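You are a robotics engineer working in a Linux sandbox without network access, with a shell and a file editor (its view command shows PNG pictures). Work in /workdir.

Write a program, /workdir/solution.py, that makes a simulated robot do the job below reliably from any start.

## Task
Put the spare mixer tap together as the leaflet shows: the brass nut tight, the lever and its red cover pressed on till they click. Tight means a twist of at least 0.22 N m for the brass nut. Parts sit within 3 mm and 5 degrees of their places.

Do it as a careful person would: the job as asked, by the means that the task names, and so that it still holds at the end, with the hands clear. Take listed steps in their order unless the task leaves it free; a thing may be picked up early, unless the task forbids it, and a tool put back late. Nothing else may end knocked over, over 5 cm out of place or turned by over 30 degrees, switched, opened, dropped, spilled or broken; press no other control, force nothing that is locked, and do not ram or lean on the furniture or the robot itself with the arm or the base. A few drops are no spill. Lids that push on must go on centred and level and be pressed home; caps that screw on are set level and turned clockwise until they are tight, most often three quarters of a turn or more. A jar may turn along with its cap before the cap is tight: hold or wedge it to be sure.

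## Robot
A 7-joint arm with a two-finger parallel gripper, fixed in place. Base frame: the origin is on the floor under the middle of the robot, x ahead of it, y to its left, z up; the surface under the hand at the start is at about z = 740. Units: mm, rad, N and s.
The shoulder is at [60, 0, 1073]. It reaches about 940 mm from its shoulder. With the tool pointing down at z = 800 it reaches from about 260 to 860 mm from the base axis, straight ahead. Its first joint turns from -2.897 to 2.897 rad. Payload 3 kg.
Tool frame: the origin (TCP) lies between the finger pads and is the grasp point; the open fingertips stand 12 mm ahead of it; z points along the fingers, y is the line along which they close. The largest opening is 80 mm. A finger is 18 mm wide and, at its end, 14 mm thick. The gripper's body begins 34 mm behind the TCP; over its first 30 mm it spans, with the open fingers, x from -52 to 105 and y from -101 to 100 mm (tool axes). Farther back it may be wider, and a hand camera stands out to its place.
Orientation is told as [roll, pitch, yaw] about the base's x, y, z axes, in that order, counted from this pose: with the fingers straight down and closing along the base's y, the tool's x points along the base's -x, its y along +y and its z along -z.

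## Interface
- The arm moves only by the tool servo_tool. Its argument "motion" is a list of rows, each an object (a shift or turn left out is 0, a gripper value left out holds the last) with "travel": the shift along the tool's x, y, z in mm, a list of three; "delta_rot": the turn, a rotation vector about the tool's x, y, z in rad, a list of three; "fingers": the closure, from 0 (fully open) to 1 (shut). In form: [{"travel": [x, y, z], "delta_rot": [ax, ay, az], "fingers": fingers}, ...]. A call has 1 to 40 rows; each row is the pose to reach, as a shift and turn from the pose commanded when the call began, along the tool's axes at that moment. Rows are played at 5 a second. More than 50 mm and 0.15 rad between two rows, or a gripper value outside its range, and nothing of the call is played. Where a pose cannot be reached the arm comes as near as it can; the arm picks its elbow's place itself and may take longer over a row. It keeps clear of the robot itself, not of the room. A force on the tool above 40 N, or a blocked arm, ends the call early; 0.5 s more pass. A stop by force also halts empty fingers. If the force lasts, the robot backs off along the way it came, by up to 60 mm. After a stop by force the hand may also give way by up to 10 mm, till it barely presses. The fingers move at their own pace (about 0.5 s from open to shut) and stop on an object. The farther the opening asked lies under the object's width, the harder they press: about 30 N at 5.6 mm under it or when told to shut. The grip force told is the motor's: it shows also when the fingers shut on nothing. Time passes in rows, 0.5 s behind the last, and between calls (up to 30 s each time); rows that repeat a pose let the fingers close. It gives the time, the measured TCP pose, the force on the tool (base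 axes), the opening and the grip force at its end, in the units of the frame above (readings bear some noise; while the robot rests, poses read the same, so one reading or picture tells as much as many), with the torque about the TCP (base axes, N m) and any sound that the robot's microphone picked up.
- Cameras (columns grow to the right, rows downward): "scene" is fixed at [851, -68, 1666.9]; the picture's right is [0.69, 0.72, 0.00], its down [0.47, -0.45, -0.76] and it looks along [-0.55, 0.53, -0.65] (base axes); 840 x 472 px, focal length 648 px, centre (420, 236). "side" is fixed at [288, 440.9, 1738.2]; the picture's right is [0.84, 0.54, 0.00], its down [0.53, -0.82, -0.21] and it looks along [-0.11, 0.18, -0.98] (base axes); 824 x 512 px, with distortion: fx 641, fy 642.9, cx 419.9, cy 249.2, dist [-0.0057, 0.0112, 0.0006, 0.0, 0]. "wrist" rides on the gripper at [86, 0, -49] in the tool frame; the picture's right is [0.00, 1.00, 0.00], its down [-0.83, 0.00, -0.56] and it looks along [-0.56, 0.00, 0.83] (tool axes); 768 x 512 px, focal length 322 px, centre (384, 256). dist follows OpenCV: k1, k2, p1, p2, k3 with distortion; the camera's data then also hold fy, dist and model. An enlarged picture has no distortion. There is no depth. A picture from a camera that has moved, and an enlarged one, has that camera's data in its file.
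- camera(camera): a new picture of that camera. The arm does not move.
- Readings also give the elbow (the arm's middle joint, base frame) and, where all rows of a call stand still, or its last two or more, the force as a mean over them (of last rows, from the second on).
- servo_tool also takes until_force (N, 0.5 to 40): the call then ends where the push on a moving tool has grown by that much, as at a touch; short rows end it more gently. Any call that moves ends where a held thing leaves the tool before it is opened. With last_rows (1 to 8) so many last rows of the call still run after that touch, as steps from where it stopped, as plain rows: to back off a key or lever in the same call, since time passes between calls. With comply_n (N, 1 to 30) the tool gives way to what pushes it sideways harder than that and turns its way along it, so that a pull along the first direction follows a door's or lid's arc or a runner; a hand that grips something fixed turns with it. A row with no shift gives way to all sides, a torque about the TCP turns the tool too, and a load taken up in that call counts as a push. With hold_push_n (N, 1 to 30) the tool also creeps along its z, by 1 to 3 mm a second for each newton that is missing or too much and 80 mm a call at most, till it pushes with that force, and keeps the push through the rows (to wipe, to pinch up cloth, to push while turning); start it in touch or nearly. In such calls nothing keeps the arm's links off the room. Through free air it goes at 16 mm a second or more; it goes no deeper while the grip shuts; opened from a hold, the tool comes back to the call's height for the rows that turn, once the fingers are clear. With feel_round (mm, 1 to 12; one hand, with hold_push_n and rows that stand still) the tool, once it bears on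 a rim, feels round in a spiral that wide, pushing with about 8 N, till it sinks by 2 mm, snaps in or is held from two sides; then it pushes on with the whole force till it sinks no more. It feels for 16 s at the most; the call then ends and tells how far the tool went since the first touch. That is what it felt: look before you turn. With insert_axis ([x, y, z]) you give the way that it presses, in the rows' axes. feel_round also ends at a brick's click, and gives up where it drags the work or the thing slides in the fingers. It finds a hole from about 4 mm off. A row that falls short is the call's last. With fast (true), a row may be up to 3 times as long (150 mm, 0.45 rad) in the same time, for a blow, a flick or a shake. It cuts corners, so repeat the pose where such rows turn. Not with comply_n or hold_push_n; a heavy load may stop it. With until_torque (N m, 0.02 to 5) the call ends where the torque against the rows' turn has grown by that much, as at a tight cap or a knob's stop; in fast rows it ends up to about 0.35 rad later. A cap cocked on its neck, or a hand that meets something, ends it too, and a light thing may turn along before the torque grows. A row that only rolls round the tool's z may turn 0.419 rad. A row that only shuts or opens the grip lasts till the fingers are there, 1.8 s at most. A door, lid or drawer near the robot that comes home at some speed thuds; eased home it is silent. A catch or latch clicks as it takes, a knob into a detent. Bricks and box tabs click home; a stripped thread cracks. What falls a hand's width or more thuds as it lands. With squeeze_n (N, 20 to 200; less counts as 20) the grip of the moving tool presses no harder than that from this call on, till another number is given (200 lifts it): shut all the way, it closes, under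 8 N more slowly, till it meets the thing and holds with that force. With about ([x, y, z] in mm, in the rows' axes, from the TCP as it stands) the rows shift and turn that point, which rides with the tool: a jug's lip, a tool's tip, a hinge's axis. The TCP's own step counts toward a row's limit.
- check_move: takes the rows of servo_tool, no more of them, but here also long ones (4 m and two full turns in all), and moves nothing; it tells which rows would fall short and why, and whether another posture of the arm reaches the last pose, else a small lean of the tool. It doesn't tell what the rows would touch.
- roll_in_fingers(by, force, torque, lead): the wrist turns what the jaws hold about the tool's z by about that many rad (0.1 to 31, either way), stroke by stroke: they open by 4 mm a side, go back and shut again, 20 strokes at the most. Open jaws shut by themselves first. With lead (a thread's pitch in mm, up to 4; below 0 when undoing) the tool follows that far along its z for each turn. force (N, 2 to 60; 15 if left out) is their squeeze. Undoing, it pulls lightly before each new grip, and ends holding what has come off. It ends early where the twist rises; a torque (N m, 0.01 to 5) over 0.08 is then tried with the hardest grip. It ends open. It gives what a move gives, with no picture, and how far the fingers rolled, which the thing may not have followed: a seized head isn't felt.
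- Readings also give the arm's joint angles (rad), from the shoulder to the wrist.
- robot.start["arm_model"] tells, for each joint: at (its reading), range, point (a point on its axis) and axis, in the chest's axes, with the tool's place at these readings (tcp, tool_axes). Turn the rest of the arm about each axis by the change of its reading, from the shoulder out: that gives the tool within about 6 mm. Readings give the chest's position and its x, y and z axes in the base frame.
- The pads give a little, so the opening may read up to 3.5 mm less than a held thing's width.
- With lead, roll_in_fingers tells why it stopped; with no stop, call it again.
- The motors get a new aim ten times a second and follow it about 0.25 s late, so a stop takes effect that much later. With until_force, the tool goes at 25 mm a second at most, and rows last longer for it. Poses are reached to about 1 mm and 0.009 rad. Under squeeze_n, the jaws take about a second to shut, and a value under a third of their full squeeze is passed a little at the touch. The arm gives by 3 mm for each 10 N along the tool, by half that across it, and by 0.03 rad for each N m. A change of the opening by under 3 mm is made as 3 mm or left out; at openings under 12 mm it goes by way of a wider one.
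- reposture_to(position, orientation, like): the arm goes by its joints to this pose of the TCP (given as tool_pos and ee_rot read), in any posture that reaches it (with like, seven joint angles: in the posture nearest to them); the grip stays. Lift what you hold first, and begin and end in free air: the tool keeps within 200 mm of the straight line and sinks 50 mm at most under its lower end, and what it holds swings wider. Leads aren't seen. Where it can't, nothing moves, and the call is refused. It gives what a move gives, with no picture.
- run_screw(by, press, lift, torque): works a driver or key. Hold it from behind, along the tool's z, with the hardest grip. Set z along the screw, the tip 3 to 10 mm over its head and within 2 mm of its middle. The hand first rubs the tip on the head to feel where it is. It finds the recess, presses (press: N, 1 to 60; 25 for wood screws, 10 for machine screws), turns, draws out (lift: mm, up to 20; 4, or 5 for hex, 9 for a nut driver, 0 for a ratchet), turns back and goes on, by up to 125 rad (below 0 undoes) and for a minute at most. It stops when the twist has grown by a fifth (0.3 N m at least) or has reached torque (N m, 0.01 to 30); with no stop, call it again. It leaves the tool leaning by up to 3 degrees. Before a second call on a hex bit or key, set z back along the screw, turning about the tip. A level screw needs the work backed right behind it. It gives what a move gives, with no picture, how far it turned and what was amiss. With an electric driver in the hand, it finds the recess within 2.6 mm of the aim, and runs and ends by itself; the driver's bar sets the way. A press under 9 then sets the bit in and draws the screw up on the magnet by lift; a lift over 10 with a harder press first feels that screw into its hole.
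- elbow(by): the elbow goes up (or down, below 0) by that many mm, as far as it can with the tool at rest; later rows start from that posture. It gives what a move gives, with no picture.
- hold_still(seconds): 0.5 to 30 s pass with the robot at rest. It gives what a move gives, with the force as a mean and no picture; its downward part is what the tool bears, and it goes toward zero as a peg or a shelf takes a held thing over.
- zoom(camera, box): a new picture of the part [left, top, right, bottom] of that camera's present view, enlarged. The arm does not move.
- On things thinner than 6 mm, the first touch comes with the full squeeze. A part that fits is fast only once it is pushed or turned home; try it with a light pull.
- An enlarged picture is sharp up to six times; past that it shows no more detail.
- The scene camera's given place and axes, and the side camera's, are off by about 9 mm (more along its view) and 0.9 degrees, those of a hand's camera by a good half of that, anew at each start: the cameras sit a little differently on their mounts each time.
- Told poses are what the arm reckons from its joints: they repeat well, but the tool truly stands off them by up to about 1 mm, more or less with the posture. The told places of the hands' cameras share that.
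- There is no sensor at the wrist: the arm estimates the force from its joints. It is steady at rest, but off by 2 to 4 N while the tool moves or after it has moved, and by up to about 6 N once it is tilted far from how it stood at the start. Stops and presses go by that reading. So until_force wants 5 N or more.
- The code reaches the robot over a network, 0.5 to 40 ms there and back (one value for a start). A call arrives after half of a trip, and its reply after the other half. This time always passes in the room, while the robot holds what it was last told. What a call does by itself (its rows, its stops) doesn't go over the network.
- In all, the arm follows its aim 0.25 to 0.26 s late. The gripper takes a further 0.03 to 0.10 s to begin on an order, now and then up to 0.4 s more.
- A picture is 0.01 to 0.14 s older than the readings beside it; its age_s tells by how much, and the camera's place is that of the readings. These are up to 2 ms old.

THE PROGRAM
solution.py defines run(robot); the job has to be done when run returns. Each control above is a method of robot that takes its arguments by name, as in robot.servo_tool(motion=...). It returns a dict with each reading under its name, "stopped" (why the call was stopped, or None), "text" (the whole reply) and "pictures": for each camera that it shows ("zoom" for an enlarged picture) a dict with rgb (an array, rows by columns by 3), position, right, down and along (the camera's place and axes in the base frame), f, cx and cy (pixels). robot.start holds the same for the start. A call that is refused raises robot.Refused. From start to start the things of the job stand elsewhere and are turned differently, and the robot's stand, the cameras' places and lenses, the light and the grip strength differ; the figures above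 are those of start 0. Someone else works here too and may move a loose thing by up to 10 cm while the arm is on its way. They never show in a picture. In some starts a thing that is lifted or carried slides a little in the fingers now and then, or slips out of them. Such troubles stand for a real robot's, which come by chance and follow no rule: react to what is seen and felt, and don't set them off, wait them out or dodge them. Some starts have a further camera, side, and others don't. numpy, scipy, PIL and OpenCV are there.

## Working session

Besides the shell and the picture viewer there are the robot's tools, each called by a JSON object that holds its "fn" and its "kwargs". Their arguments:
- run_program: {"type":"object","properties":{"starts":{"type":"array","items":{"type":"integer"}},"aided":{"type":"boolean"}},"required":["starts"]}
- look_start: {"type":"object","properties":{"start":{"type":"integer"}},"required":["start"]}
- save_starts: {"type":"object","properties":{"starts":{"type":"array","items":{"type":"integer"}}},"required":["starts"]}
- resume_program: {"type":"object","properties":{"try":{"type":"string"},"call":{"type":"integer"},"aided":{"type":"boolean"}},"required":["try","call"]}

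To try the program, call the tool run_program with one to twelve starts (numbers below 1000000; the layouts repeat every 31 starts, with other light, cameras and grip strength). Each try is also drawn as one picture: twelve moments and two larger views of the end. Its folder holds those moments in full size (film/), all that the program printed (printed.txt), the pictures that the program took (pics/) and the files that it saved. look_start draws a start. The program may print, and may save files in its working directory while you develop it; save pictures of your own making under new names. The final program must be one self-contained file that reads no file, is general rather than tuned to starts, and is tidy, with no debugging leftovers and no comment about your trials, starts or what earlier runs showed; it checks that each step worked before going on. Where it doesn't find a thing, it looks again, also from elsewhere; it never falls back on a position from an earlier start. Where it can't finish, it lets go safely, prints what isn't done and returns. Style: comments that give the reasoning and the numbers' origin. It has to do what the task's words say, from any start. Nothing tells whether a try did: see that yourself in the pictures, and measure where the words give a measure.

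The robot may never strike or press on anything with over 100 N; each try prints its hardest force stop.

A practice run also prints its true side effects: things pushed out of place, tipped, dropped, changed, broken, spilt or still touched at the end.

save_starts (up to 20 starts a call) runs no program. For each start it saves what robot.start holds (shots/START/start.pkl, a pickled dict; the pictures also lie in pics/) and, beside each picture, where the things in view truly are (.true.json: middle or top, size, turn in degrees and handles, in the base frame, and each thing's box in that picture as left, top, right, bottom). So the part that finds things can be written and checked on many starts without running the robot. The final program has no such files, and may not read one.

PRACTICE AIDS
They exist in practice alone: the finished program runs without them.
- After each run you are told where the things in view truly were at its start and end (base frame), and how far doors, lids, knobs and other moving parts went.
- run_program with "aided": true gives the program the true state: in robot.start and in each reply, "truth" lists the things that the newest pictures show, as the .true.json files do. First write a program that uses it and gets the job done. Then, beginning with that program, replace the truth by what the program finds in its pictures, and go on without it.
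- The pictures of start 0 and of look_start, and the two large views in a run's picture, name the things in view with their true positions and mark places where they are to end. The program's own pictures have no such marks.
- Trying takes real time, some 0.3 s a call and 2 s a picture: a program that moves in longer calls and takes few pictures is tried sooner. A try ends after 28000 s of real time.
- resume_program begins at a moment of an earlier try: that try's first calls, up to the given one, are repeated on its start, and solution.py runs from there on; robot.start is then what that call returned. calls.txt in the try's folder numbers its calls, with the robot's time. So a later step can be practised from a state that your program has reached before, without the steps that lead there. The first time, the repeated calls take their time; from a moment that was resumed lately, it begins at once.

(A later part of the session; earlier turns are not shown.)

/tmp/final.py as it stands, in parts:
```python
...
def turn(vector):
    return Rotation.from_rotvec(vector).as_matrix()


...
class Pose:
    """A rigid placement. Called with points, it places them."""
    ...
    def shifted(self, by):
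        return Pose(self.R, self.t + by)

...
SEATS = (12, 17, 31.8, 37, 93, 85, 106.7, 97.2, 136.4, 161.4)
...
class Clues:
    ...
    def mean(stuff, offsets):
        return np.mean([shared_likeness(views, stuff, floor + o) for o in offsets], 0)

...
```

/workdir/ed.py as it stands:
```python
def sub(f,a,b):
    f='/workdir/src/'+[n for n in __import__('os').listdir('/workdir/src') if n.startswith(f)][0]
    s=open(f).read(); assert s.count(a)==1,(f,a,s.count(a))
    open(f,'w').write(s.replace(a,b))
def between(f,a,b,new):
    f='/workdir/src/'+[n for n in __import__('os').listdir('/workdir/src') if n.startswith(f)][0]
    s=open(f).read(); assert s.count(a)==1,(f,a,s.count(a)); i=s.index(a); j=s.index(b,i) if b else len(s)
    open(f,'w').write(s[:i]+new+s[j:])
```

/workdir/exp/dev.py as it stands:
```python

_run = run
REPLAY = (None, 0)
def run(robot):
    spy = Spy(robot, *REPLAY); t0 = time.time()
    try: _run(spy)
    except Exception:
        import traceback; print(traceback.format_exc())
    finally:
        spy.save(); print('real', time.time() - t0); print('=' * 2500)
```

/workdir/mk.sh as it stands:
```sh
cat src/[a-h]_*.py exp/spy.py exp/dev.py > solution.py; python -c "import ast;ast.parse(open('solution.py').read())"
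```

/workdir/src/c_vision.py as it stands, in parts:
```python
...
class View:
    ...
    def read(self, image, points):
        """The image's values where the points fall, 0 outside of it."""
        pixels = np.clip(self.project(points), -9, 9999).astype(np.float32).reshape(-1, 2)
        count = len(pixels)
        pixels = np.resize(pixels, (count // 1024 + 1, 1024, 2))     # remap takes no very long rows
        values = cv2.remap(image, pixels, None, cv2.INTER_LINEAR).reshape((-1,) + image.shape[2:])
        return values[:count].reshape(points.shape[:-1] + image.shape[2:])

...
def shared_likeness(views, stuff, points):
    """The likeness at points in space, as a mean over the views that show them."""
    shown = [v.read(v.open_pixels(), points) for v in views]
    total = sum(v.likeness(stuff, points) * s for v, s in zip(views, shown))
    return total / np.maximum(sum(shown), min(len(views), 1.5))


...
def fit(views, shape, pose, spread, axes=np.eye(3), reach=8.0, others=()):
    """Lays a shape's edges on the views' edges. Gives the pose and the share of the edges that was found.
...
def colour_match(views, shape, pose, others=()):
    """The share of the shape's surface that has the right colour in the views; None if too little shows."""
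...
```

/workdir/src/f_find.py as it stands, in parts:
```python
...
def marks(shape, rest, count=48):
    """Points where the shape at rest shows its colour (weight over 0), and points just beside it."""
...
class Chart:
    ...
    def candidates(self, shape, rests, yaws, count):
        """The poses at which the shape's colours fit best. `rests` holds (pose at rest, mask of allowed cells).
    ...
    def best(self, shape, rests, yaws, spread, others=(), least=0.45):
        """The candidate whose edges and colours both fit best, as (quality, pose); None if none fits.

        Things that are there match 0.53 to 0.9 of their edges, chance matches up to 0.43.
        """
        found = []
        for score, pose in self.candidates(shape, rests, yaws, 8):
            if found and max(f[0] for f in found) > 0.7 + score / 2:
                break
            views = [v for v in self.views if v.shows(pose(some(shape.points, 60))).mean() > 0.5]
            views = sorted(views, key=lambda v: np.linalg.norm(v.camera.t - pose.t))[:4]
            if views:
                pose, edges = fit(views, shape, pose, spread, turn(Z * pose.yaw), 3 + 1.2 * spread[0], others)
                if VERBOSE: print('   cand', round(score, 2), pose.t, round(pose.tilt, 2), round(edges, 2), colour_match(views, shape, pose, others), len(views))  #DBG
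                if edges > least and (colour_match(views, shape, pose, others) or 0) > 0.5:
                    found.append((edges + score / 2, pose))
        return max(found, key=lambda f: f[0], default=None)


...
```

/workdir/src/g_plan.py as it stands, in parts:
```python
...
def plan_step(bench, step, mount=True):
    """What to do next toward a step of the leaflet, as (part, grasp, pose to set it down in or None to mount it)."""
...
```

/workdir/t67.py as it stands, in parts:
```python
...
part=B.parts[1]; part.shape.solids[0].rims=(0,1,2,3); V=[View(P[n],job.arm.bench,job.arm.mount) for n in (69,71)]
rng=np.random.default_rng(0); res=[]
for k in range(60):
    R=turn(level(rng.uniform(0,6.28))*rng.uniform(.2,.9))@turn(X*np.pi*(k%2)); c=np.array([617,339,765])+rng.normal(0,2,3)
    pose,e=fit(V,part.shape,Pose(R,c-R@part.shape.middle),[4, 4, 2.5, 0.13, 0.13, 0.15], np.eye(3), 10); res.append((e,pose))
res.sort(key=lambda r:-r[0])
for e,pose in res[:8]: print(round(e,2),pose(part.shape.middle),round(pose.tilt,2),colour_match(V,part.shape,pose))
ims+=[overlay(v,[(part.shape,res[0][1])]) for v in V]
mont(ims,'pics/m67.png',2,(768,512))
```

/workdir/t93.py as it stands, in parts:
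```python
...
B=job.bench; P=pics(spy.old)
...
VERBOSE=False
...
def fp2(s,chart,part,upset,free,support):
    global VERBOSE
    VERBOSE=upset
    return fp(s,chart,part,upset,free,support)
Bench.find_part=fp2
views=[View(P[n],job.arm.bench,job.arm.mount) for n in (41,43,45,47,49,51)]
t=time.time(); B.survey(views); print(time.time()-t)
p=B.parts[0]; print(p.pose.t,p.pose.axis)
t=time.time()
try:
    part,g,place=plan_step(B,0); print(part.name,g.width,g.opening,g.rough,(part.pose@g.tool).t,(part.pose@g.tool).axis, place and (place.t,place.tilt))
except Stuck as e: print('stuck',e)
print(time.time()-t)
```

View /tmp/a.png

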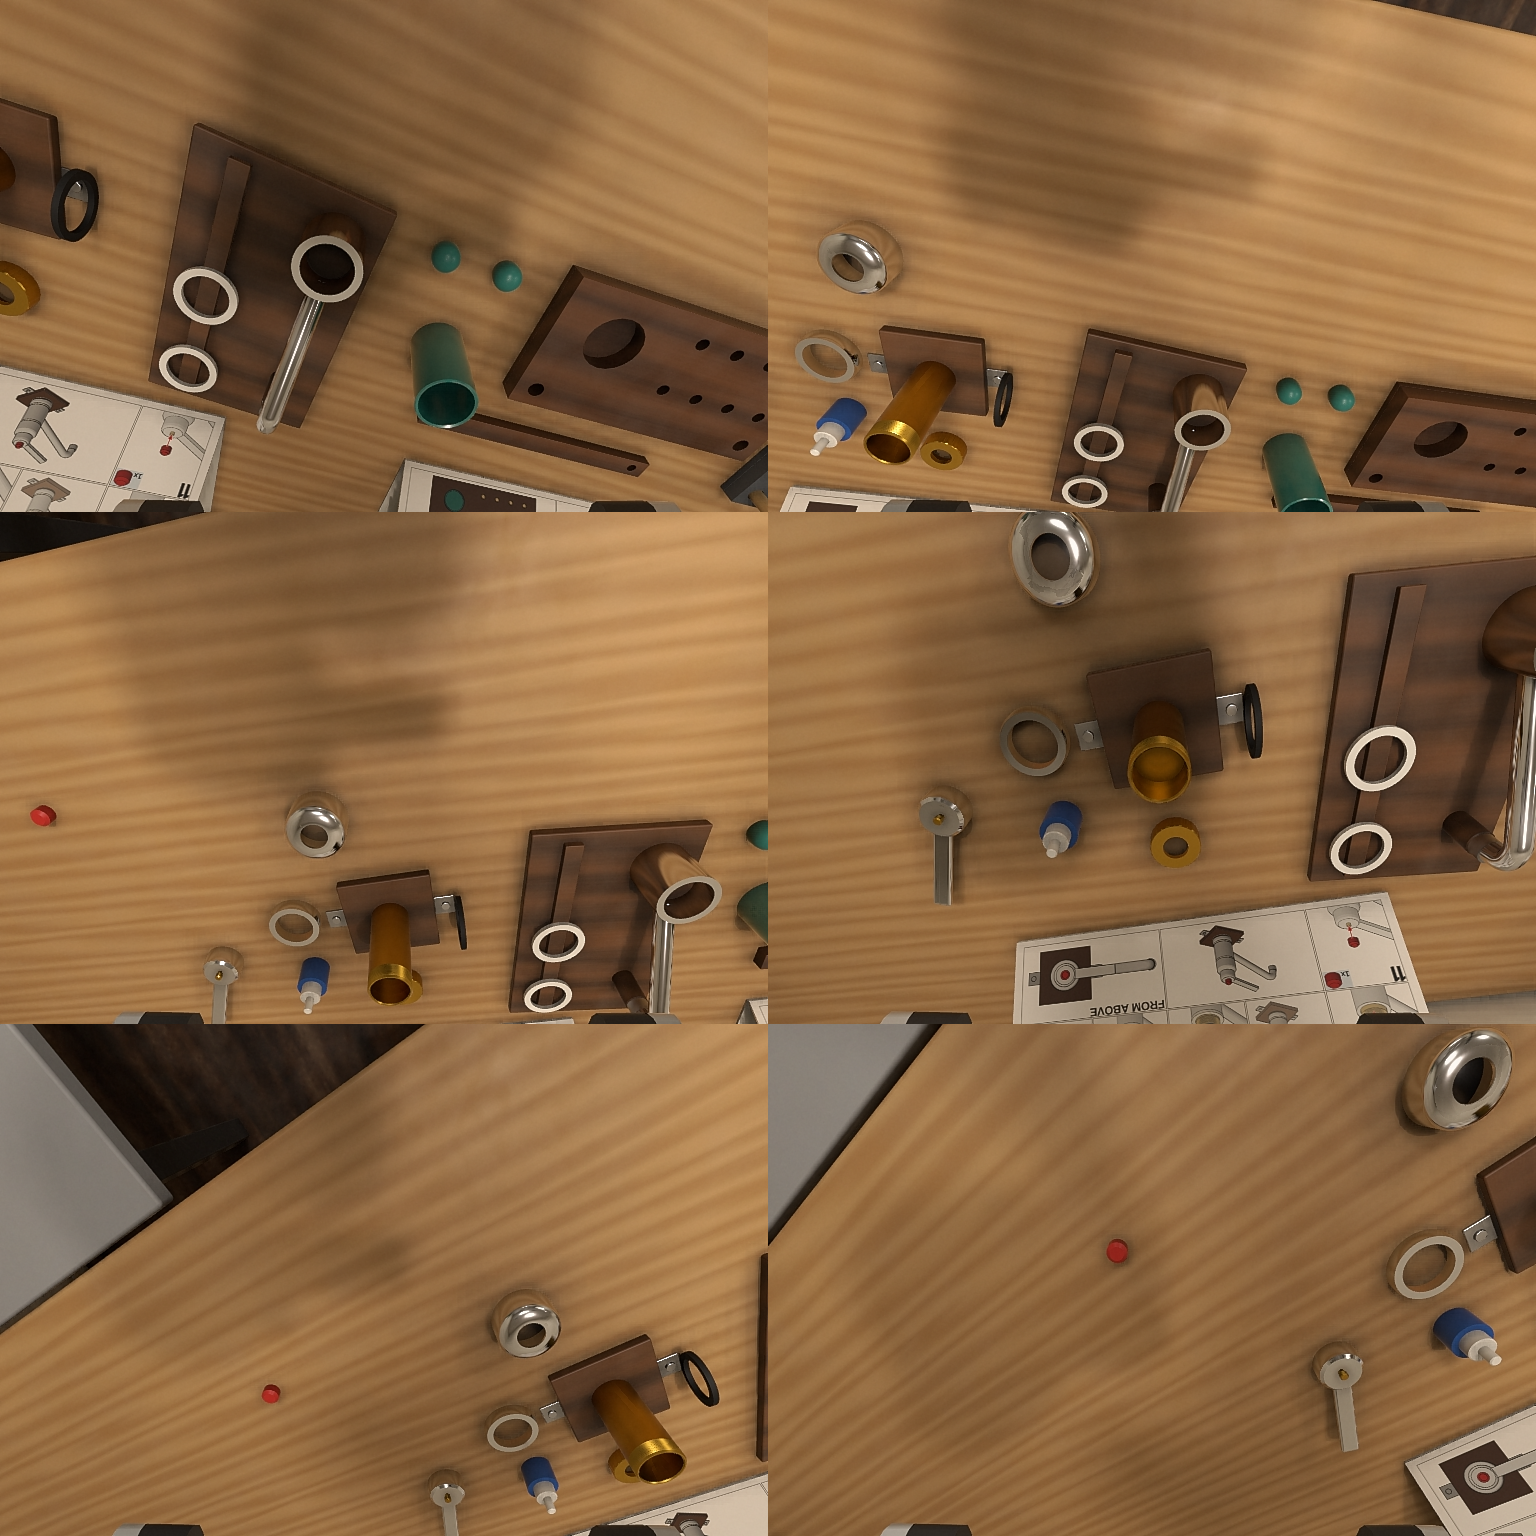

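```bash
cd /workdir && export OMP_NUM_THREADS=1 && python - <<'E'
s=open('t93.py').read()
s=s.replace("    VERBOSE=upset\n","""    VERBOSE=upset
    if upset and part.name=='base seal':
        R=turn(X*np.pi/2); rest=Pose(R,Z*-(part.hub@R[2]).min())
        print('edge', [(round(a,2),b.t.round()) for a,b in chart.candidates(part.shape,[(rest,free)],np.arange(72)*np.pi/36,8)])
        pts,st,w=marks(part.shape,rest); print(pts[:48].round(0)[::4], w[-1]*48)
        cell=np.unravel_index(np.argmin(np.linalg.norm(chart.floor[...,:2]-[105,673],axis=-1)),free.shape); print('free',free[cell])
        for yaw in (1.4,1.57,1.7):
          G=Pose(turn(Z*yaw),[103,673,740])@rest
          p,e=fit(views[:5],part.shape,G,[5,5,4,.15,.12,.08],turn(Z*yaw),9); print(p.t,p.axis,e,colour_match(views,part.shape,p,()))
        print(shared_likeness(views,'black',p(part.shape.points)).mean())
""")
open('t93.py','w').write(s)
E
python t93.py | tail -32
```

```text
FOUND dome cover False (np.float64(1.18), array([228.67, 540.24, 739.78]), 0.0)
FOUND cartridge False (np.float64(1.12), array([286.02, 741.7 , 739.83]), 0.0)
FOUND spout False (np.float64(1.2), array([-97.89, 645.97, 752.53]), 0.01)
FOUND lever False (np.float64(1.16), array([392.39, 710.96, 739.84]), 0.0)
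FOUND plinth ring False (np.float64(1.25), array([288.44, 663.82, 740.07]), 0.0)
FOUND brass nut False (np.float64(1.2), array([184.35, 787.01, 739.57]), 0.0)
FOUND red cover False (np.float64(1.18), array([491.59, 489.86, 739.98]), 0.0)
edge [(np.float64(0.65), array([372., 282., 768.])), (np.float64(0.6), array([388., 278., 768.])), (np.float64(0.57), array([355., 286., 768.])), (np.float64(0.57), array([339., 288., 768.])), (np.float64(0.54), array([109., 674., 768.])), (np.float64(0.42), array([324., 290., 768.])), (np.float64(0.42), array([-209.,  726.,  768.])), (np.float64(0.42), array([304., 263., 768.]))]
[[ 23.   0.  28.]
 [-18.  -0.  14.]
 [  9.   0.  54.]
 [ -3.  -0.   2.]
 [  3.  -1.  57.]
 [ 27.  -4.  37.]
 [-27.  -4.  20.]
 [-19.  -5.  47.]
 [ 23.  -5.  14.]
 [-23.  -5.  25.]
 [-21.  -4.  30.]
 [-21.  -1.  33.]] -0.43936731107205623
free True
[102.62 674.11 767.55] [ 1.   -0.03 -0.  ] 0.8534961043828635 0.6106317043304443
[102.62 674.1  767.54] [ 1.   -0.03 -0.  ] 0.8564996127395006 0.6132364273071289
[102.61 674.08 767.55] [ 1.   -0.02 -0.  ] 0.8534425686682046 0.6137758493423462
0.5524738
   cand 0.65 [373.03 275.   768.8 ] 1.57 0.66 0.977423369884491 1
   cand 0.6 [390.09 270.5  769.54] 1.57 0.69 0.9311922192573547 1
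FOUND base seal True (np.float64(0.99), array([390.09, 270.5 , 769.54]), 1.57)
20.351929187774658
[390.09 270.5  769.54] [-0.27 -0.96 -0.  ]
base seal 9 25 False [369.08 284.17 774.77] [-0.1  -0.37 -0.92] (array([364.04, 418.77, 768.45]), 1.5713165600425663)
8.32751727104187
```

```bash
cd /workdir && export OMP_NUM_THREADS=1 && python - <<'E'
import sys; sys.path.insert(0,'/workdir')
from ed import *
sub('f',"if found and max(f[0] for f in found) > 0.7 + score / 2:","if found and max(f[0] for f in found) > 0.85 + score / 2:")
s=open('t93.py').read()
s=s.replace("if upset and part.name=='base seal':","if 0:")
s+='''
rng=np.random.default_rng(0)
for k,name in ((0,'base seal'),(2,'slip ring')):
  B.parts[0].pose=None; B.parts[0].fitted=k>0
  if k:
    for j in range(k): B.parts[j].fitted=True; B.parts[j].pose=B.tap.shifted(Z*SEATS[j])
    B.parts[4].fitted=True; B.parts[4].pose=None
  p=B.parts[k]
  for at,yaw in [((102.6,674.1),1.55),((102.6,674.1),-1.6),((330,520),0.3),((330,520),1.3),((330,520),2.3),((100,500),0.8),((100,500),2.0)]:
    R=turn(Z*yaw)@turn(X*np.pi/2); p.pose=Pose(R,(*at,740+28.4))
    t=time.time()
    try:
        part,g,place=plan_step(B,k); print(part.name,at,yaw,g.width,g.opening,g.rough,(part.pose@g.tool).t,(part.pose@g.tool).axis, place and (place.t,round(place.tilt,2)), round(time.time()-t))
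    except Stuck as e: print('stuck',e)
'''
open('t93.py','w').write(s)
E
python t93.py | tail -26; cat t91.py
```

```text
FOUND brass nut False (np.float64(1.2), array([184.35, 787.01, 739.57]), 0.0)
FOUND red cover False (np.float64(1.18), array([491.59, 489.86, 739.98]), 0.0)
   cand 0.65 [373.03 275.   768.8 ] 1.57 0.66 0.977423369884491 1
   cand 0.6 [390.09 270.5  769.54] 1.57 0.69 0.9311922192573547 1
   cand 0.57 [354.72 280.83 768.97] 1.59 0.46 0.7318733334541321 2
   cand 0.57 [336.89 280.6  768.6 ] 1.56 0.53 0.6226068735122681 2
   cand 0.54 [107.8  674.22 767.38] 1.57 0.85 0.6720889210700989 4
FOUND base seal True (np.float64(1.12), array([107.8 , 674.22, 767.38]), 1.57)
20.339715719223022
[107.8  674.22 767.38] [-1.    0.03 -0.  ]
base seal 9 25 False [ 95.85 694.71 781.3 ] [ 0.39  0.34 -0.85] (array([ 27.11, 459.52, 752.68]), 0.30000000000774074)
1.3766248226165771
base seal (102.6, 674.1) 1.55 9 25 False [ 95.48 695.99 779.63] [ 0.39  0.23 -0.89] (array([-120.84,  463.47,  768.45]), 1.57) 11
base seal (102.6, 674.1) -1.6 9 25 False [ 90.67 696.19 779.63] [ 0.39  0.23 -0.89] (array([ 27.11, 459.52, 752.1 ]), 0.3) 2
base seal (330, 520) 0.3 9 25 False [310.88 500.93 773.62] [-0.11  0.37 -0.92] (array([354.87, 453.01, 751.75]), 0.3) 1
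base seal (330, 520) 1.3 9 25 False [335.72 493.61 773.62] [-0.37  0.1  -0.92] (array([355.53, 452.82, 751.75]), 0.3) 2
base seal (330, 520) 2.3 9 25 False [355.3  510.56 773.62] [-0.29 -0.25 -0.92] (array([354.85, 453.  , 751.75]), 0.3) 4
base seal (100, 500) 0.8 9 25 False [ 92.75 473.06 770.45] [-0.19  0.35 -0.92] (array([ 72.54, 460.48, 752.67]), 0.3) 1
base seal (100, 500) 2.0 9 25 False [101.76 527.09 771.75] [-0.55 -0.25 -0.79] (array([ 72.77, 460.9 , 751.6 ]), 0.45) 3
slip ring (102.6, 674.1) 1.55 56.2 72.2 False [101.24 674.13 773.49] [ 0.26 -0.01 -0.97] (array([ 27.1 , 456.32, 768.09]), 1.57) 21
slip ring (102.6, 674.1) -1.6 9 25 False [ 90.72 698.06 773.62] [ 0.38 -0.01 -0.92] (array([ 27.35, 459.39, 751.75]), 0.3) 3
slip ring (330, 520) 0.3 56.2 72.2 False [333.77 507.81 771.65] [-0.11  0.37 -0.92] (array([354.85, 453.01, 752.16]), 0.3) 2
slip ring (330, 520) 1.3 56.2 72.2 False [342.29 516.59 771.65] [-0.37  0.1  -0.92] (array([355.27, 452.98, 752.16]), 0.3) 5
slip ring (330, 520) 2.3 56.2 72.2 False [339.51 528.5  771.65] [-0.29 -0.25 -0.92] (array([354.83, 453.  , 752.16]), 0.3) 8
slip ring (100, 500) 0.8 9 25 False [ 92.96 473.27 770.49] [-0.19  0.35 -0.92] (array([ 72.52, 460.47, 752.66]), 0.3) 2
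slip ring (100, 500) 2.0 56.2 72.2 False [106.7  503.06 773.49] [-0.24 -0.11 -0.97] (array([ 72.35, 460.77, 755.32]), 0.45) 7
# initial survey regression: replay find_tap and compare with the logged FOUND lines
import pickle,time,glob,json,sys,os,io,contextlib,re
for _f in sorted(glob.glob('/workdir/src/[a-k]_*.py')): exec(compile(open(_f).read(),_f,'exec'))
exec(open('/workdir/exp/spy.py').read())
for d in sys.argv[1:]:
    name=d.split('/')[-1]
    spy=Spy(None,name,10**6); spy.quiet=True; job=Job(spy); buf=io.StringIO(); t0=time.time()
    try:
        with contextlib.redirect_stdout(buf): job.find_tap()
    except BaseException as e: print(name,'EXC',repr(e))
    new=[l for l in buf.getvalue().split('\n') if l.startswith('FOUND')]
    old=[l.rstrip() for l in open(d+'/printed.txt') if l.startswith('FOUND')][:len(new)]
    print(name,'%.0fs'%(time.time()-t0),[(a,b) for a,b in zip(old,new) if a!=b],flush=True)
```

```bash
cd /workdir && export OMP_NUM_THREADS=1 && sh mk.sh && echo "REPLAY=('045_start274',39)" >> solution.py && (nohup python t91.py runs/043_start25[5-9] runs/043_start26[0-4] runs/045_start273 > /tmp/reg.txt 2>&1 &) ; sed -n 36,44p runs/045_start274/calls.txt | cut -c1-120
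```

```text
36 86.9 s servo_tool
37 86.9 s zoom
38 91.1 s servo_tool
39 91.1 s zoom
40 105.8 s servo_tool
41 105.8 s zoom
42 107.9 s servo_tool
43 108.0 s zoom
44 109.9 s servo_tool
```

{"fn": "resume_program", "kwargs": {"try": "045_start274", "call": 39}}

```text
start 274: the program ran to its end; ended at 782 s after 326 calls; force stops 0; side effects: none; picture: runs/046_start274/film.png
truly, at the start (base frame, mm): base seal middle [-8.0, 637.0, 762.0], turned -6.0 degrees; plinth ring middle [289.0, 664.0, 747.0], turned 162.0 degrees; slip ring middle [1.0, 727.0, 762.0], turned -6.0 degrees; swivel spout middle [-90.0, 719.0, 797.0], turned -96.0 degrees; slip ring middle [10.0, 816.0, 762.0], turned -6.0 degrees; tap cartridge middle [286.0, 741.0, 774.0], turned -46.0 degrees; dome cover middle [228.0, 541.0, 758.0], turned 75.0 degrees; brass nut middle [184.0, 786.0, 748.0], turned 91.0 degrees; spare tap lever middle [407.0, 746.0, 758.0], turned -112.0 degrees; screw cover middle [491.0, 489.0, 746.0], turned 8.0 degrees; tap parts board middle [-44.0, 731.0, 766.0], turned -6.0 degrees; rail knob middle [-195.0, 628.0, 752.0], turned 0.0 degrees
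truly, at the end (base frame, mm): base seal middle [180.0, 667.0, 755.0], turned 1.0 degrees; plinth ring middle [180.0, 668.0, 764.0], turned -163.0 degrees; slip ring middle [180.0, 668.0, 774.0], turned -99.0 degrees; swivel spout middle [106.0, 668.0, 819.0], turned 0.0 degrees; slip ring middle [180.0, 668.0, 835.0], turned 6.0 degrees; tap cartridge middle [180.0, 668.0, 859.0], turned -42.0 degrees; dome cover middle [180.0, 668.0, 856.0], turned 78.0 degrees; brass nut middle [180.0, 668.0, 855.0], turned 73.0 degrees; spare tap lever middle [143.0, 667.0, 895.0], turned 1.0 degrees; screw cover middle [180.0, 668.0, 908.0], turned 39.0 degrees; tap leaflet middle [180.0, 987.0, 873.0], turned 0.0 degrees; tap parts board middle [-44.0, 731.0, 766.0], turned -6.0 degrees
========================================================================================================================================================================================================================================================================================================================================================================================================================================================================================================================================================================================================================================================================================================================================================================================================================================================================================================================================================================================================================================================================================================================================================================================================================================================================================================================================================================================================================================================================================================================================================================================================================================================================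===========================================================================================================================================================================================================================================================================================================================================================================================================================================================================================================================================================================================================================================================================================================================================================================================================================================================================================================================
```

```bash
cd /workdir; grep -v "^  \[\|miss\|^SEAT\|^HELD\|FOUND .* False (" runs/046_start274/printed.txt | cut -c1-230 | head -70; cat /tmp/reg.txt
```

```text
TAP [180.17 668.01 740.35] 0.003850088532042965 0.8364427799528438 [-1.8   2.67  5.57]
===== 0 base seal mount [  6.19 -23.09  14.  ] 25
AGAIN base seal [ -9.14 637.26 760.1 ] [-0.61  0.39  0.1 ] [ 0. -0. -0.] 0.88 0.9961317181587219
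TROUBLE the base seal slipped in the fingers
Trying again, as the base seal slipped in the fingers.
FOUND base seal False None
FOUND base seal True (np.float64(1.1), array([107.73, 674.15, 767.44]), 1.57)
WAYS base seal [(1, 0.91, 1.57, [105.0, 673.0, 768.0]), (1, 0.91, 1.57, [105.0, 673.0, 768.0]), (1, 0.91, 1.57, [105.0, 673.0, 768.0]), (1, 0.91, 1.57, [105.0, 673.0, 768.0])]
===== 0 base seal [ 72.86 460.56 752.06] [-21.73  11.23  12.57] 25
AGAIN base seal [107.6  673.4  768.88] [0.34 0.39 0.39] [ 0.    0.01 -0.  ] 0.9 0.9974576830863953
===== 0 base seal mount [-23.9   0.   14. ] 25
AGAIN base seal [ 73.27 464.2  740.4 ] [0.65 3.51 0.4 ] [ 0. -0.  0.] 0.88 0.9844856262207031
ENTRY base seal 114.66119652847908 [ 1.9 -3.1 -0.7]
DOWN base seal 114.7218639555415 [ 2.2 -2.6 -0.6]
===== 1 plinth ring mount [ 0.   0.  14.5] 74.5
AGAIN plinth ring [289.11 664.53 740.18] [0.45 0.33 0.18] [ 0. -0.  0.] 0.88 0.9274657964706421
ENTRY plinth ring 108.22443963982289 [-0.1 -2.4 -0.4]
DOWN plinth ring 72.22368179014802 [ 0.  -3.1 -1.1]
===== 2 slip ring mount [ 0.   0.  12.8] 72.2
AGAIN slip ring [  0.44 727.11 760.95] [0.02 0.87 0.95] [ 0.  0. -0.] 0.95 0.6128383278846741
ENTRY slip ring 108.23194252931012 [ 1.4 -1.4  1.2]
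DOWN slip ring 77.23145675940077 [ 1.4 -1.1  0.5]
===== 3 brass nut [ 72.87 459.82 740.  ] [-0.24  0.31 17.06] 65.7
AGAIN brass nut [184.   787.18 740.23] [-0.16  0.52  0.23] [-0. -0. -0.] 0.92 0.9712392091751099
===== 3 slip ring [-121.76  465.78  742.78] [ 0.59  0.45 12.24] 72.2
AGAIN slip ring [  9.44 816.24 760.99] [0.05 0.44 0.99] [-0.  0. -0.] 0.94 0.7018390893936157
===== 3 spout mount [ 0.  0. 48.] 71
AGAIN spout [-98.01 646.53 753.28] [-0.12  0.76  0.75] [ 0.    0.01 -0.01] 0.77 0.9722080826759338
ENTRY spout 107.6006925790108 [-0.5 -0.6 -1.5]
DOWN spout 37.00095788894464 [ 0.8 -1.6 -2.9]
===== 4 slip ring mount [ 0.   0.  12.8] 72.2
AGAIN slip ring [-121.32  467.08  740.69] [0.09 1.08 0.69] [ 0.  0. -0.] 0.93 0.5020512342453003
ENTRY slip ring 108.30071009927485 [ 0.3 -1.7  1.3]
DOWN slip ring 92.29847508825014 [ 2.1 -2.9  3.6]
===== 5 cartridge mount [ 0.  0. 48.] 39.1
AGAIN cartridge [286.53 742.08 740.7 ] [ 0.24 -0.17  0.7 ] [-0.  0. -0.] 0.79 0.4175775647163391
ENTRY cartridge 107.22917629776862 [ 1.2 -2.2 -1.7]
DOWN cartridge 85.32772044228466 [ 1.1 -2.3  0.9]
===== 6 brass nut mount [ 0.  0. 16.] 65.7
AGAIN brass nut [ 73.42 459.58 739.99] [ 0.42  0.34 -0.01] [-0.  0. -0.] 0.9 0.9868704080581665
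ENTRY brass nut 116.83127377760775 [ 0.9 -1.3 -2.1]
DOWN brass nut 111.73001541627775 [ 0.6 -0.4 -0.9]
TWIST 0.36250000000000004 0.0975 [0.35, 0.39, 0.38, 0.64, 0.76, 0.44, 0.39, 0.25, 0.33, 0.04, 0.26, 0.07, 0.47, 0.51, 0.46, 0.38, 0.38, 0.3, 0.31, 0.46]
The brass nut holds a twist of 0.36 N m.
===== 7 dome cover mount [ 0.  0. 26.] 73.4
AGAIN dome cover [228.67 541.38 740.22] [-0.14  0.95  0.22] [-0.  0. -0.] 0.82 0.9028136134147644
ENTRY dome cover 117.47346527309924 [ 2.3 -1.6 -0.2]
DOWN dome cover 97.17027876833913 [ 2.2 -1.3  4.7]
===== 8 lever mount [ 0.  0. 18.] 59
AGAIN lever [392.95 711.72 740.3 ] [0.17 0.36 0.3 ] [ 0.   -0.   -0.01] 0.67 0.8516829609870911
ENTRY lever 146.26374873562816 [ 0.9 -1.2 -0.5]
DOWN lever 137.76974739479863 [ 1.1 -1.6  1.2]
===== 9 red cover mount [ 0.  0. 14.] 33.8
AGAIN red cover [491.93 490.13 740.37] [0.03 0.4  0.37] [ 0.  0. -0.] 0.86 0.9707390069961548
TROUBLE the fingers didn't get hold of the red cover
Trying again, as the fingers didn't get hold of the red cover.
WAYS red cover [(1, 0.85, 0.0, [585.0, 515.0, 747.0]), (1, 0.85, 0.0, [585.0, 515.0, 747.0]), (1, 0.77, 3.14, [585.0, 515.0, 745.0]), (1, 0.76, 3.14, [585.0, 515.0, 745.0])]
===== 9 red cover mount [ 0.  0. 14.] 33.8
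AGAIN red cover [586.3  515.92 740.38] [1.04 0.54 0.38] [-0. -0. -0.] 0.85 0.9742122292518616
ENTRY red cover 162.94910157598497 [ 0.1 -0.2  1.2]
DOWN red cover 162.95036705186828 [-0.2 -1.5 -0.6]
The tap is put together: the brass nut is tight, and the lever and its cover have clicked.
real 882.1917903423309
======================================================================================================================================================================================================================================
043_start255 31s []
043_start256 35s []
043_start257 24s []
043_start258 27s []
043_start259 32s []
043_start260 28s []
043_start261 31s []
043_start262 28s []
043_start263 24s []
043_start264 24s [('FOUND slip ring False (np.float64(1.13), array([405.75, 568.94, 760.78]), 0.0)', 'FOUND slip ring False (np.float64(1.13), array([466.65, 635.16, 760.25]), 0.0)'), ('FOUND slip ring False (np.float64(1.13), array([466.65, 635.16, 760.25]), 0.0)', 'FOUND slip ring False (np.float64(1.13), array([405.75, 568.94, 760.78]), 0.0)')]
045_start273 28s []
```

```bash
cd /workdir && cp -r src bak/src_o && python mkfinal.py && cp solution.py bak/final_c.py; cat runs/044_start274/printed.txt | cut -c1-200; ls runs/044_start274 runs/044_start274/film; ls runs/044_start274/pics | wc -l; awk '{printf "%s:%s:%s ", $1,$2,substr($4,1,4)}' runs/044_start274/calls.txt | fold -w 220
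```

```text
arg unused eye edges 232
arg unused up edges 232
2141 lines
Trying again, as the slip ring slipped in the fingers.
Trying again, as the hand met something on its way.
Trying again, as the hand met something on its way.
Trying again, as the hand met something on its way.
Trying again, as the brass nut isn't where it was.
The brass nut holds a twist of 0.43 N m.
The tap is put together: the brass nut is tight, and the lever and its cover have clicked.
runs/044_start274:
calls.txt
film
film.png
pics
printed.txt
solution.py

runs/044_start274/film:
00_0s.png
01_30s.png
02_81s.png
03_109s.png
04_138s.png
05_173s.png
06_227s.png
07_319s.png
08_396s.png
09_470s.png
10_637s.png
11_755s.png
140
1:4.6:serv 2:4.6:zoom 3:6.8:serv 4:7.6:elbo 5:7.6:zoom 6:9.7:serv 7:9.7:zoom 8:12.0:serv 9:12.1:zoom 10:14.8:serv 11:14.8:zoom 12:16.9:serv 13:16.9:zoom 14:21.4:serv 15:21.4:zoom 16:25.2:serv 17:26.3:elbo 18:26.3:zoom 19
:30.0:serv 20:31.0:elbo 21:31.0:zoom 22:32.4:serv 23:32.4:zoom 24:64.9:serv 25:65.9:elbo 26:66.0:zoom 27:67.4:serv 28:70.3:serv 29:71.2:serv 30:72.1:serv 31:73.4:serv 32:75.3:serv 33:81.1:serv 34:81.1:zoom 35:82.4:serv 3
6:83.3:serv 37:85.3:serv 38:86.3:serv 39:87.6:serv 40:89.7:serv 41:89.7:zoom 42:92.9:serv 43:92.9:zoom 44:97.1:serv 45:97.1:zoom 46:109.2:serv 47:110.3:serv 48:111.2:serv 49:115.7:serv 50:118.7:serv 51:118.7:zoom 52:123.
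1:serv 53:123.1:zoom 54:124.5:serv 55:127.4:serv 56:128.3:serv 57:129.2:serv 58:131.1:serv 59:133.0:serv 60:136.1:serv 61:136.2:zoom 62:137.2:serv 63:138.1:serv 64:139.1:serv 65:140.0:serv 66:140.9:serv 67:143.4:serv 68:
146.5:serv 69:148.2:serv 70:150.3:serv 71:150.3:zoom 72:154.8:serv 73:154.8:zoom 74:156.2:serv 75:159.2:serv 76:160.1:serv 77:161.0:serv 78:162.3:serv 79:164.2:serv 80:169.4:serv 81:169.4:zoom 82:170.4:serv 83:171.3:serv
 84:172.2:serv 85:173.2:serv 86:174.2:serv 87:176.7:serv 88:182.7:serv 89:183.9:serv 90:184.7:serv 91:185.6:serv 92:186.5:serv 93:189.6:serv 94:189.6:zoom 95:193.8:serv 96:193.8:zoom 97:199.0:serv 98:199.0:zoom 99:201.2:
serv 100:201.2:zoom 101:203.9:serv 102:203.9:zoom 103:206.3:serv 104:206.3:zoom 105:208.2:serv 106:208.2:zoom 107:210.4:serv 108:210.4:zoom 109:226.8:serv 110:226.8:zoom 111:229.3:serv 112:229.3:zoom 113:232.7:serv 114:2
32.7:zoom 115:235.7:serv 116:236.7:elbo 117:236.7:zoom 118:239.7:serv 119:240.9:elbo 120:240.9:zoom 121:244.2:serv 122:244.3:zoom 123:247.2:serv 124:247.2:zoom 125:283.1:serv 126:283.1:zoom 127:284.5:serv 128:287.4:serv 
129:288.3:serv 130:290.2:serv 131:292.1:serv 132:298.0:serv 133:300.7:serv 134:302.4:serv 135:303.3:serv 136:304.6:serv 137:306.8:serv 138:314.9:serv 139:314.9:zoom 140:316.2:serv 141:319.1:serv 142:320.1:serv 143:321.0:
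serv 144:321.9:serv 145:322.8:serv 146:324.1:serv 147:326.0:serv 148:332.0:serv 149:334.5:serv 150:336.2:serv 151:337.1:serv 152:338.5:serv 153:340.6:serv 154:347.2:serv 155:348.8:serv 156:348.8:zoom 157:350.2:serv 158:3
53.1:serv 159:354.0:serv 160:355.4:serv 161:357.3:serv 162:362.4:serv 163:362.4:zoom 164:363.7:serv 165:364.6:serv 166:365.5:serv 167:366.4:serv 168:367.3:serv 169:369.8:serv 170:374.5:serv 171:375.9:serv 172:378.0:serv 
173:378.0:zoom 174:382.3:serv 175:382.3:zoom 176:383.7:serv 177:386.6:serv 178:387.5:serv 179:388.8:serv 180:390.7:serv 181:396.2:serv 182:396.2:zoom 183:397.5:serv 184:398.4:serv 185:399.3:serv 186:400.2:serv 187:402.7:
serv 188:404.9:serv 189:406.2:serv 190:408.3:serv 191:408.3:zoom 192:410.9:serv 193:410.9:zoom 194:412.2:serv 195:415.1:serv 196:416.0:serv 197:416.9:serv 198:418.2:serv 199:420.1:serv 200:423.5:serv 201:423.5:zoom 202:4
24.7:serv 203:425.6:serv 204:428.1:serv 205:430.6:serv 206:432.3:serv 207:434.4:serv 208:434.4:zoom 209:438.0:serv 210:438.0:zoom 211:442.5:serv 212:442.5:zoom 213:444.7:serv 214:444.7:zoom 215:446.6:serv 216:446.6:zoom 
217:448.8:serv 218:448.8:zoom 219:451.5:serv 220:451.5:zoom 221:453.6:serv 222:453.7:zoom 223:465.3:serv 224:465.3:zoom 225:469.6:serv 226:469.6:zoom 227:483.7:serv 228:483.7:zoom 229:485.1:serv 230:488.0:serv 231:488.9:
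serv 232:489.8:serv 233:491.1:serv 234:493.1:serv 235:498.2:serv 236:499.3:elbo 237:499.3:zoom 238:500.4:serv 239:502.9:serv 240:503.8:serv 241:504.7:serv 242:505.6:serv 243:506.5:serv 244:509.0:serv 245:510.4:serv 246:5
73.7:roll 247:575.0:serv 248:580.1:serv 249:581.1:elbo 250:582.0:serv 251:583.0:serv 252:583.9:serv 253:598.7:roll 254:600.0:serv 255:603.1:serv 256:604.3:elbo 257:605.0:serv 258:605.7:serv 259:606.4:serv 260:607.1:serv 
261:607.8:serv 262:608.5:serv 263:609.3:serv 264:610.0:serv 265:611.3:serv 266:612.0:serv 267:612.7:serv 268:613.4:serv 269:614.1:serv 270:614.9:serv 271:615.6:serv 272:616.3:serv 273:617.8:serv 274:618.5:serv 275:619.2:
serv 276:619.9:serv 277:620.6:serv 278:621.3:serv 279:622.0:serv 280:622.8:serv 281:623.5:serv 282:624.3:serv 283:625.0:serv 284:625.7:serv 285:626.4:serv 286:628.9:serv 287:630.0:serv 288:632.1:serv 289:635.7:serv 290:6
35.7:zoom 291:637.0:serv 292:640.0:serv 293:640.9:serv 294:641.8:serv 295:643.1:serv 296:645.0:serv 297:648.8:serv 298:648.8:zoom 299:650.0:serv 300:650.9:serv 301:653.4:serv 302:654.3:serv 303:655.2:serv 304:657.7:serv 
305:660.1:serv 306:661.4:serv 307:663.5:serv 308:663.5:zoom 309:667.1:serv 310:667.1:zoom 311:668.4:serv 312:671.3:serv 313:672.3:serv 314:674.1:serv 315:676.0:serv 316:681.9:serv 317:681.9:zoom 318:683.0:serv 319:683.9:
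serv 320:684.8:serv 321:687.3:serv 322:689.0:serv 323:691.7:serv 324:695.0:serv 325:699.4:serv 326:700.7:serv 327:702.8:serv 328:708.5:serv 329:708.5:zoom 330:712.7:serv 331:712.7:zoom 332:718.1:serv 333:718.1:zoom 334:7
19.6:serv 335:722.5:serv 336:723.4:serv 337:724.3:serv 338:725.2:serv 339:726.1:serv 340:727.5:serv 341:729.4:serv 342:734.7:serv 343:734.7:zoom 344:735.7:serv 345:736.6:serv 346:737.5:serv 347:738.5:serv 348:739.4:serv 
349:741.9:serv 350:743.0:serv 351:745.7:serv 352:748.8:serv 353:750.1:serv 354:752.2:serv 355:754.5:serv 
```

View /workdir/runs/044_start274/film.png

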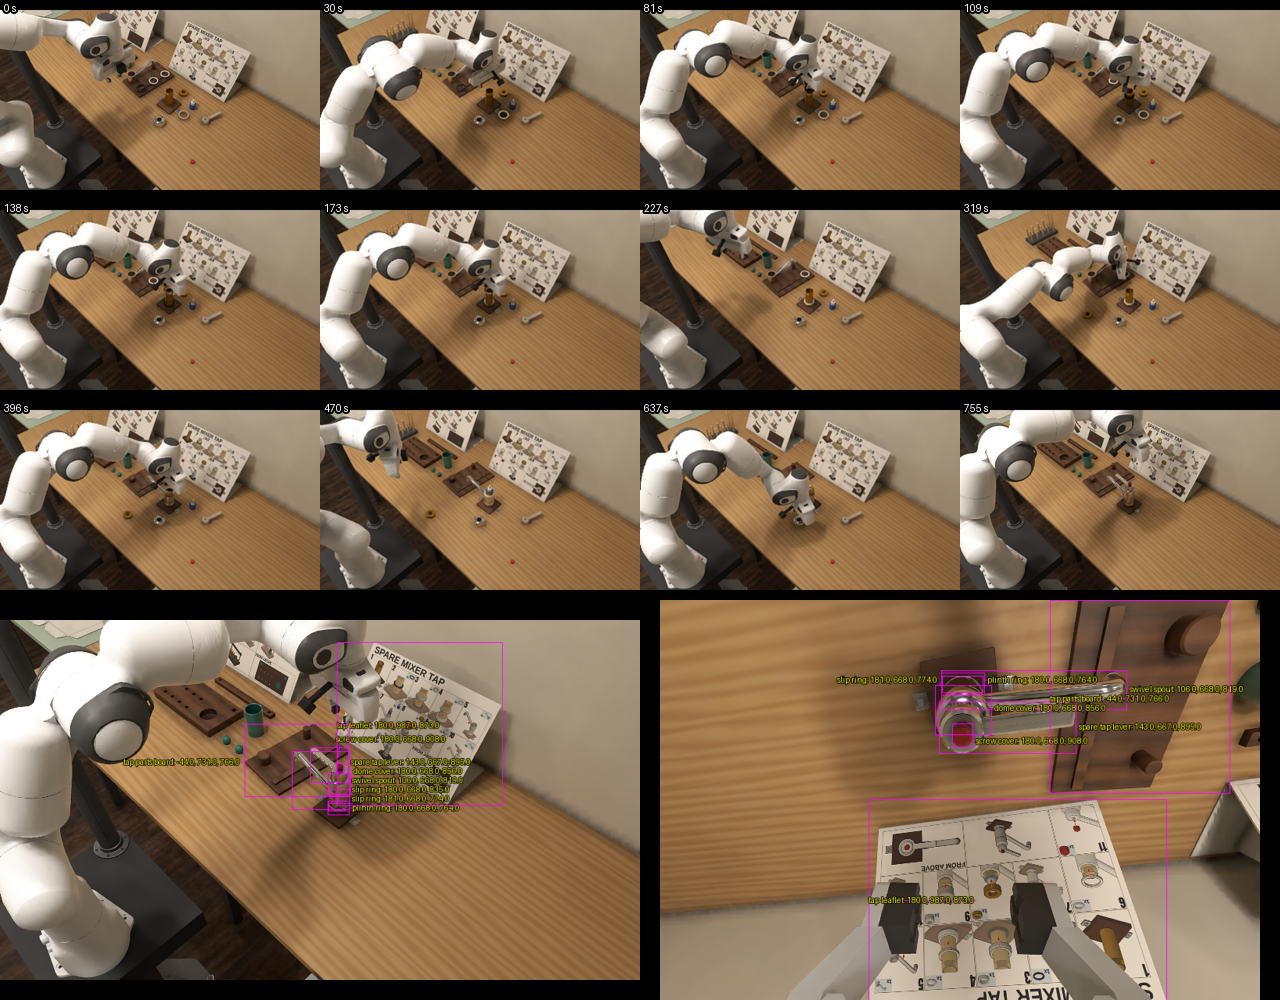

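```bash
cd /workdir && cat > solution.py <<'E'
def run(robot):
    print(robot.start['text'])
    robot.camera(camera='wrist')
E
```

```text
(no output)
```

{"fn": "resume_program", "kwargs": {"try": "044_start274", "call": 88}}

```text
start 274: the program ran to its end; ended at 183 s after 1 calls; force stops 0; side effects: none; picture: runs/047_start274/film.png
truly, at the start (base frame, mm): base seal middle [-8.0, 637.0, 762.0], turned -6.0 degrees; plinth ring middle [289.0, 664.0, 747.0], turned 162.0 degrees; slip ring middle [1.0, 727.0, 762.0], turned -6.0 degrees; swivel spout middle [-90.0, 719.0, 797.0], turned -96.0 degrees; slip ring middle [10.0, 816.0, 762.0], turned -6.0 degrees; tap cartridge middle [286.0, 741.0, 774.0], turned -46.0 degrees; dome cover middle [228.0, 541.0, 758.0], turned 75.0 degrees; brass nut middle [184.0, 786.0, 748.0], turned 91.0 degrees; spare tap lever middle [407.0, 746.0, 758.0], turned -112.0 degrees; screw cover middle [491.0, 489.0, 746.0], turned 8.0 degrees; tap parts board middle [-44.0, 731.0, 766.0], turned -6.0 degrees; rail knob middle [-195.0, 628.0, 752.0], turned 0.0 degrees
truly, at the end (base frame, mm): base seal middle [180.0, 669.0, 754.0], turned -114.0 degrees; plinth ring middle [180.0, 668.0, 764.0], turned -171.0 degrees; slip ring middle [180.0, 668.0, 773.0], turned -91.0 degrees; swivel spout middle [-90.0, 719.0, 797.0], turned -96.0 degrees; slip ring middle [10.0, 816.0, 762.0], turned -6.0 degrees; tap cartridge middle [286.0, 741.0, 774.0], turned -46.0 degrees; dome cover middle [228.0, 541.0, 758.0], turned 75.0 degrees; brass nut middle [184.0, 786.0, 748.0], turned 91.0 degrees; spare tap lever middle [407.0, 746.0, 758.0], turned -112.0 degrees; screw cover middle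 [491.0, 489.0, 746.0], turned 8.0 degrees; tap parts board middle [-44.0, 731.0, 766.0], turned -6.0 degrees; tap leaflet middle [180.0, 987.0, 873.0], turned 0.0 degrees; rail knob middle [-195.0, 628.0, 752.0], turned 0.0 degrees; cutlery pot middle [-225.0, 723.0, 787.0], turned 0.0 degrees
clock: 182.7
tool_pos: [179.9, 668.5, 860.5]
ee_rot: [0.0, -0.002, 1.389]
wrist_force: [-0.1, -1.4, -1.0]
mean force: [-0.25, -1.44, -1.04]
wrist_torque: [0.2, -0.18, -0.06]
gripper_width: 3.1
gripper_force: 0.1
joint angles: [1.531, 0.658, -0.157, 1.686, 0.134, 0.808, -0.077]
elbow: [83.0, 257.2, 1273.1]
joints allow a turn about the tool's z of: [2.443, -4.014]
chest position: [-0.1, 0.1, 1073.0]
chest axes: [[1.0, 0.0, 0.0], [0.0, 1.0, 0.0], [0.0, 0.0, 1.0]]
```

{"fn": "resume_program", "kwargs": {"try": "044_start274", "call": 91}}

```text
start 274: the program ran to its end; ended at 186 s after 1 calls; force stops 3, the hardest at 58 N; side effects: none; picture: runs/048_start274/film.png
truly, at the start (base frame, mm): base seal middle [-8.0, 637.0, 762.0], turned -6.0 degrees; plinth ring middle [289.0, 664.0, 747.0], turned 162.0 degrees; slip ring middle [1.0, 727.0, 762.0], turned -6.0 degrees; swivel spout middle [-90.0, 719.0, 797.0], turned -96.0 degrees; slip ring middle [10.0, 816.0, 762.0], turned -6.0 degrees; tap cartridge middle [286.0, 741.0, 774.0], turned -46.0 degrees; dome cover middle [228.0, 541.0, 758.0], turned 75.0 degrees; brass nut middle [184.0, 786.0, 748.0], turned 91.0 degrees; spare tap lever middle [407.0, 746.0, 758.0], turned -112.0 degrees; screw cover middle [491.0, 489.0, 746.0], turned 8.0 degrees; tap parts board middle [-44.0, 731.0, 766.0], turned -6.0 degrees; rail knob middle [-195.0, 628.0, 752.0], turned 0.0 degrees
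truly, at the end (base frame, mm): plinth ring middle [180.0, 668.0, 764.0], turned -171.0 degrees; slip ring middle [180.0, 668.0, 773.0], turned -91.0 degrees; swivel spout middle [-90.0, 719.0, 797.0], turned -96.0 degrees; slip ring middle [10.0, 816.0, 762.0], turned -6.0 degrees; tap cartridge middle [286.0, 741.0, 774.0], turned -46.0 degrees; dome cover middle [228.0, 541.0, 758.0], turned 75.0 degrees; brass nut middle [184.0, 786.0, 748.0], turned 91.0 degrees; spare tap lever middle [407.0, 746.0, 758.0], turned -112.0 degrees; screw cover middle [491.0, 489.0, 746.0], turned 8.0 degrees; tap parts board middle [-44.0, 731.0, 766.0], turned -6.0 degrees; tap leaflet middle [180.0, 987.0, 873.0], turned 0.0 degrees; rail knob middle [-195.0, 628.0, 752.0], turned 0.0 degrees; cutlery pot middle [-225.0, 723.0, 787.0], turned 0.0 degrees
clock: 185.6
tool_pos: [179.6, 667.1, 865.8]
ee_rot: [0.002, -0.009, 1.389]
wrist_force: [2.1, 4.3, -3.4]
wrist_torque: [0.12, 0.22, 0.0]
gripper_width: 2.0
gripper_force: 0.0
joint angles: [1.515, 0.639, -0.14, 1.702, 0.117, 0.799, -0.066]
elbow: [85.0, 252.9, 1278.1]
joints allow a turn about the tool's z of: [2.443, -4.014]
chest position: [-0.1, 0.2, 1073.0]
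chest axes: [[1.0, 0.0, 0.0], [0.0, 1.0, -0.0002], [0.0, 0.0002, 1.0]]
stops so far: 3, the hardest at 58 N
stopped in row 2: the force on the tool passed its limit at 48 N (the readings are from after the stop); the commanded pose is now the measured one
```

```bash
cd /workdir && cp bak/final_c.py solution.py; ls runs/047*/pics runs/048*/pics | tail
```

```text
runs/047_start274/pics:
110_wrist.json
110_wrist.png

runs/048_start274/pics:
113_wrist.json
113_wrist.png
```

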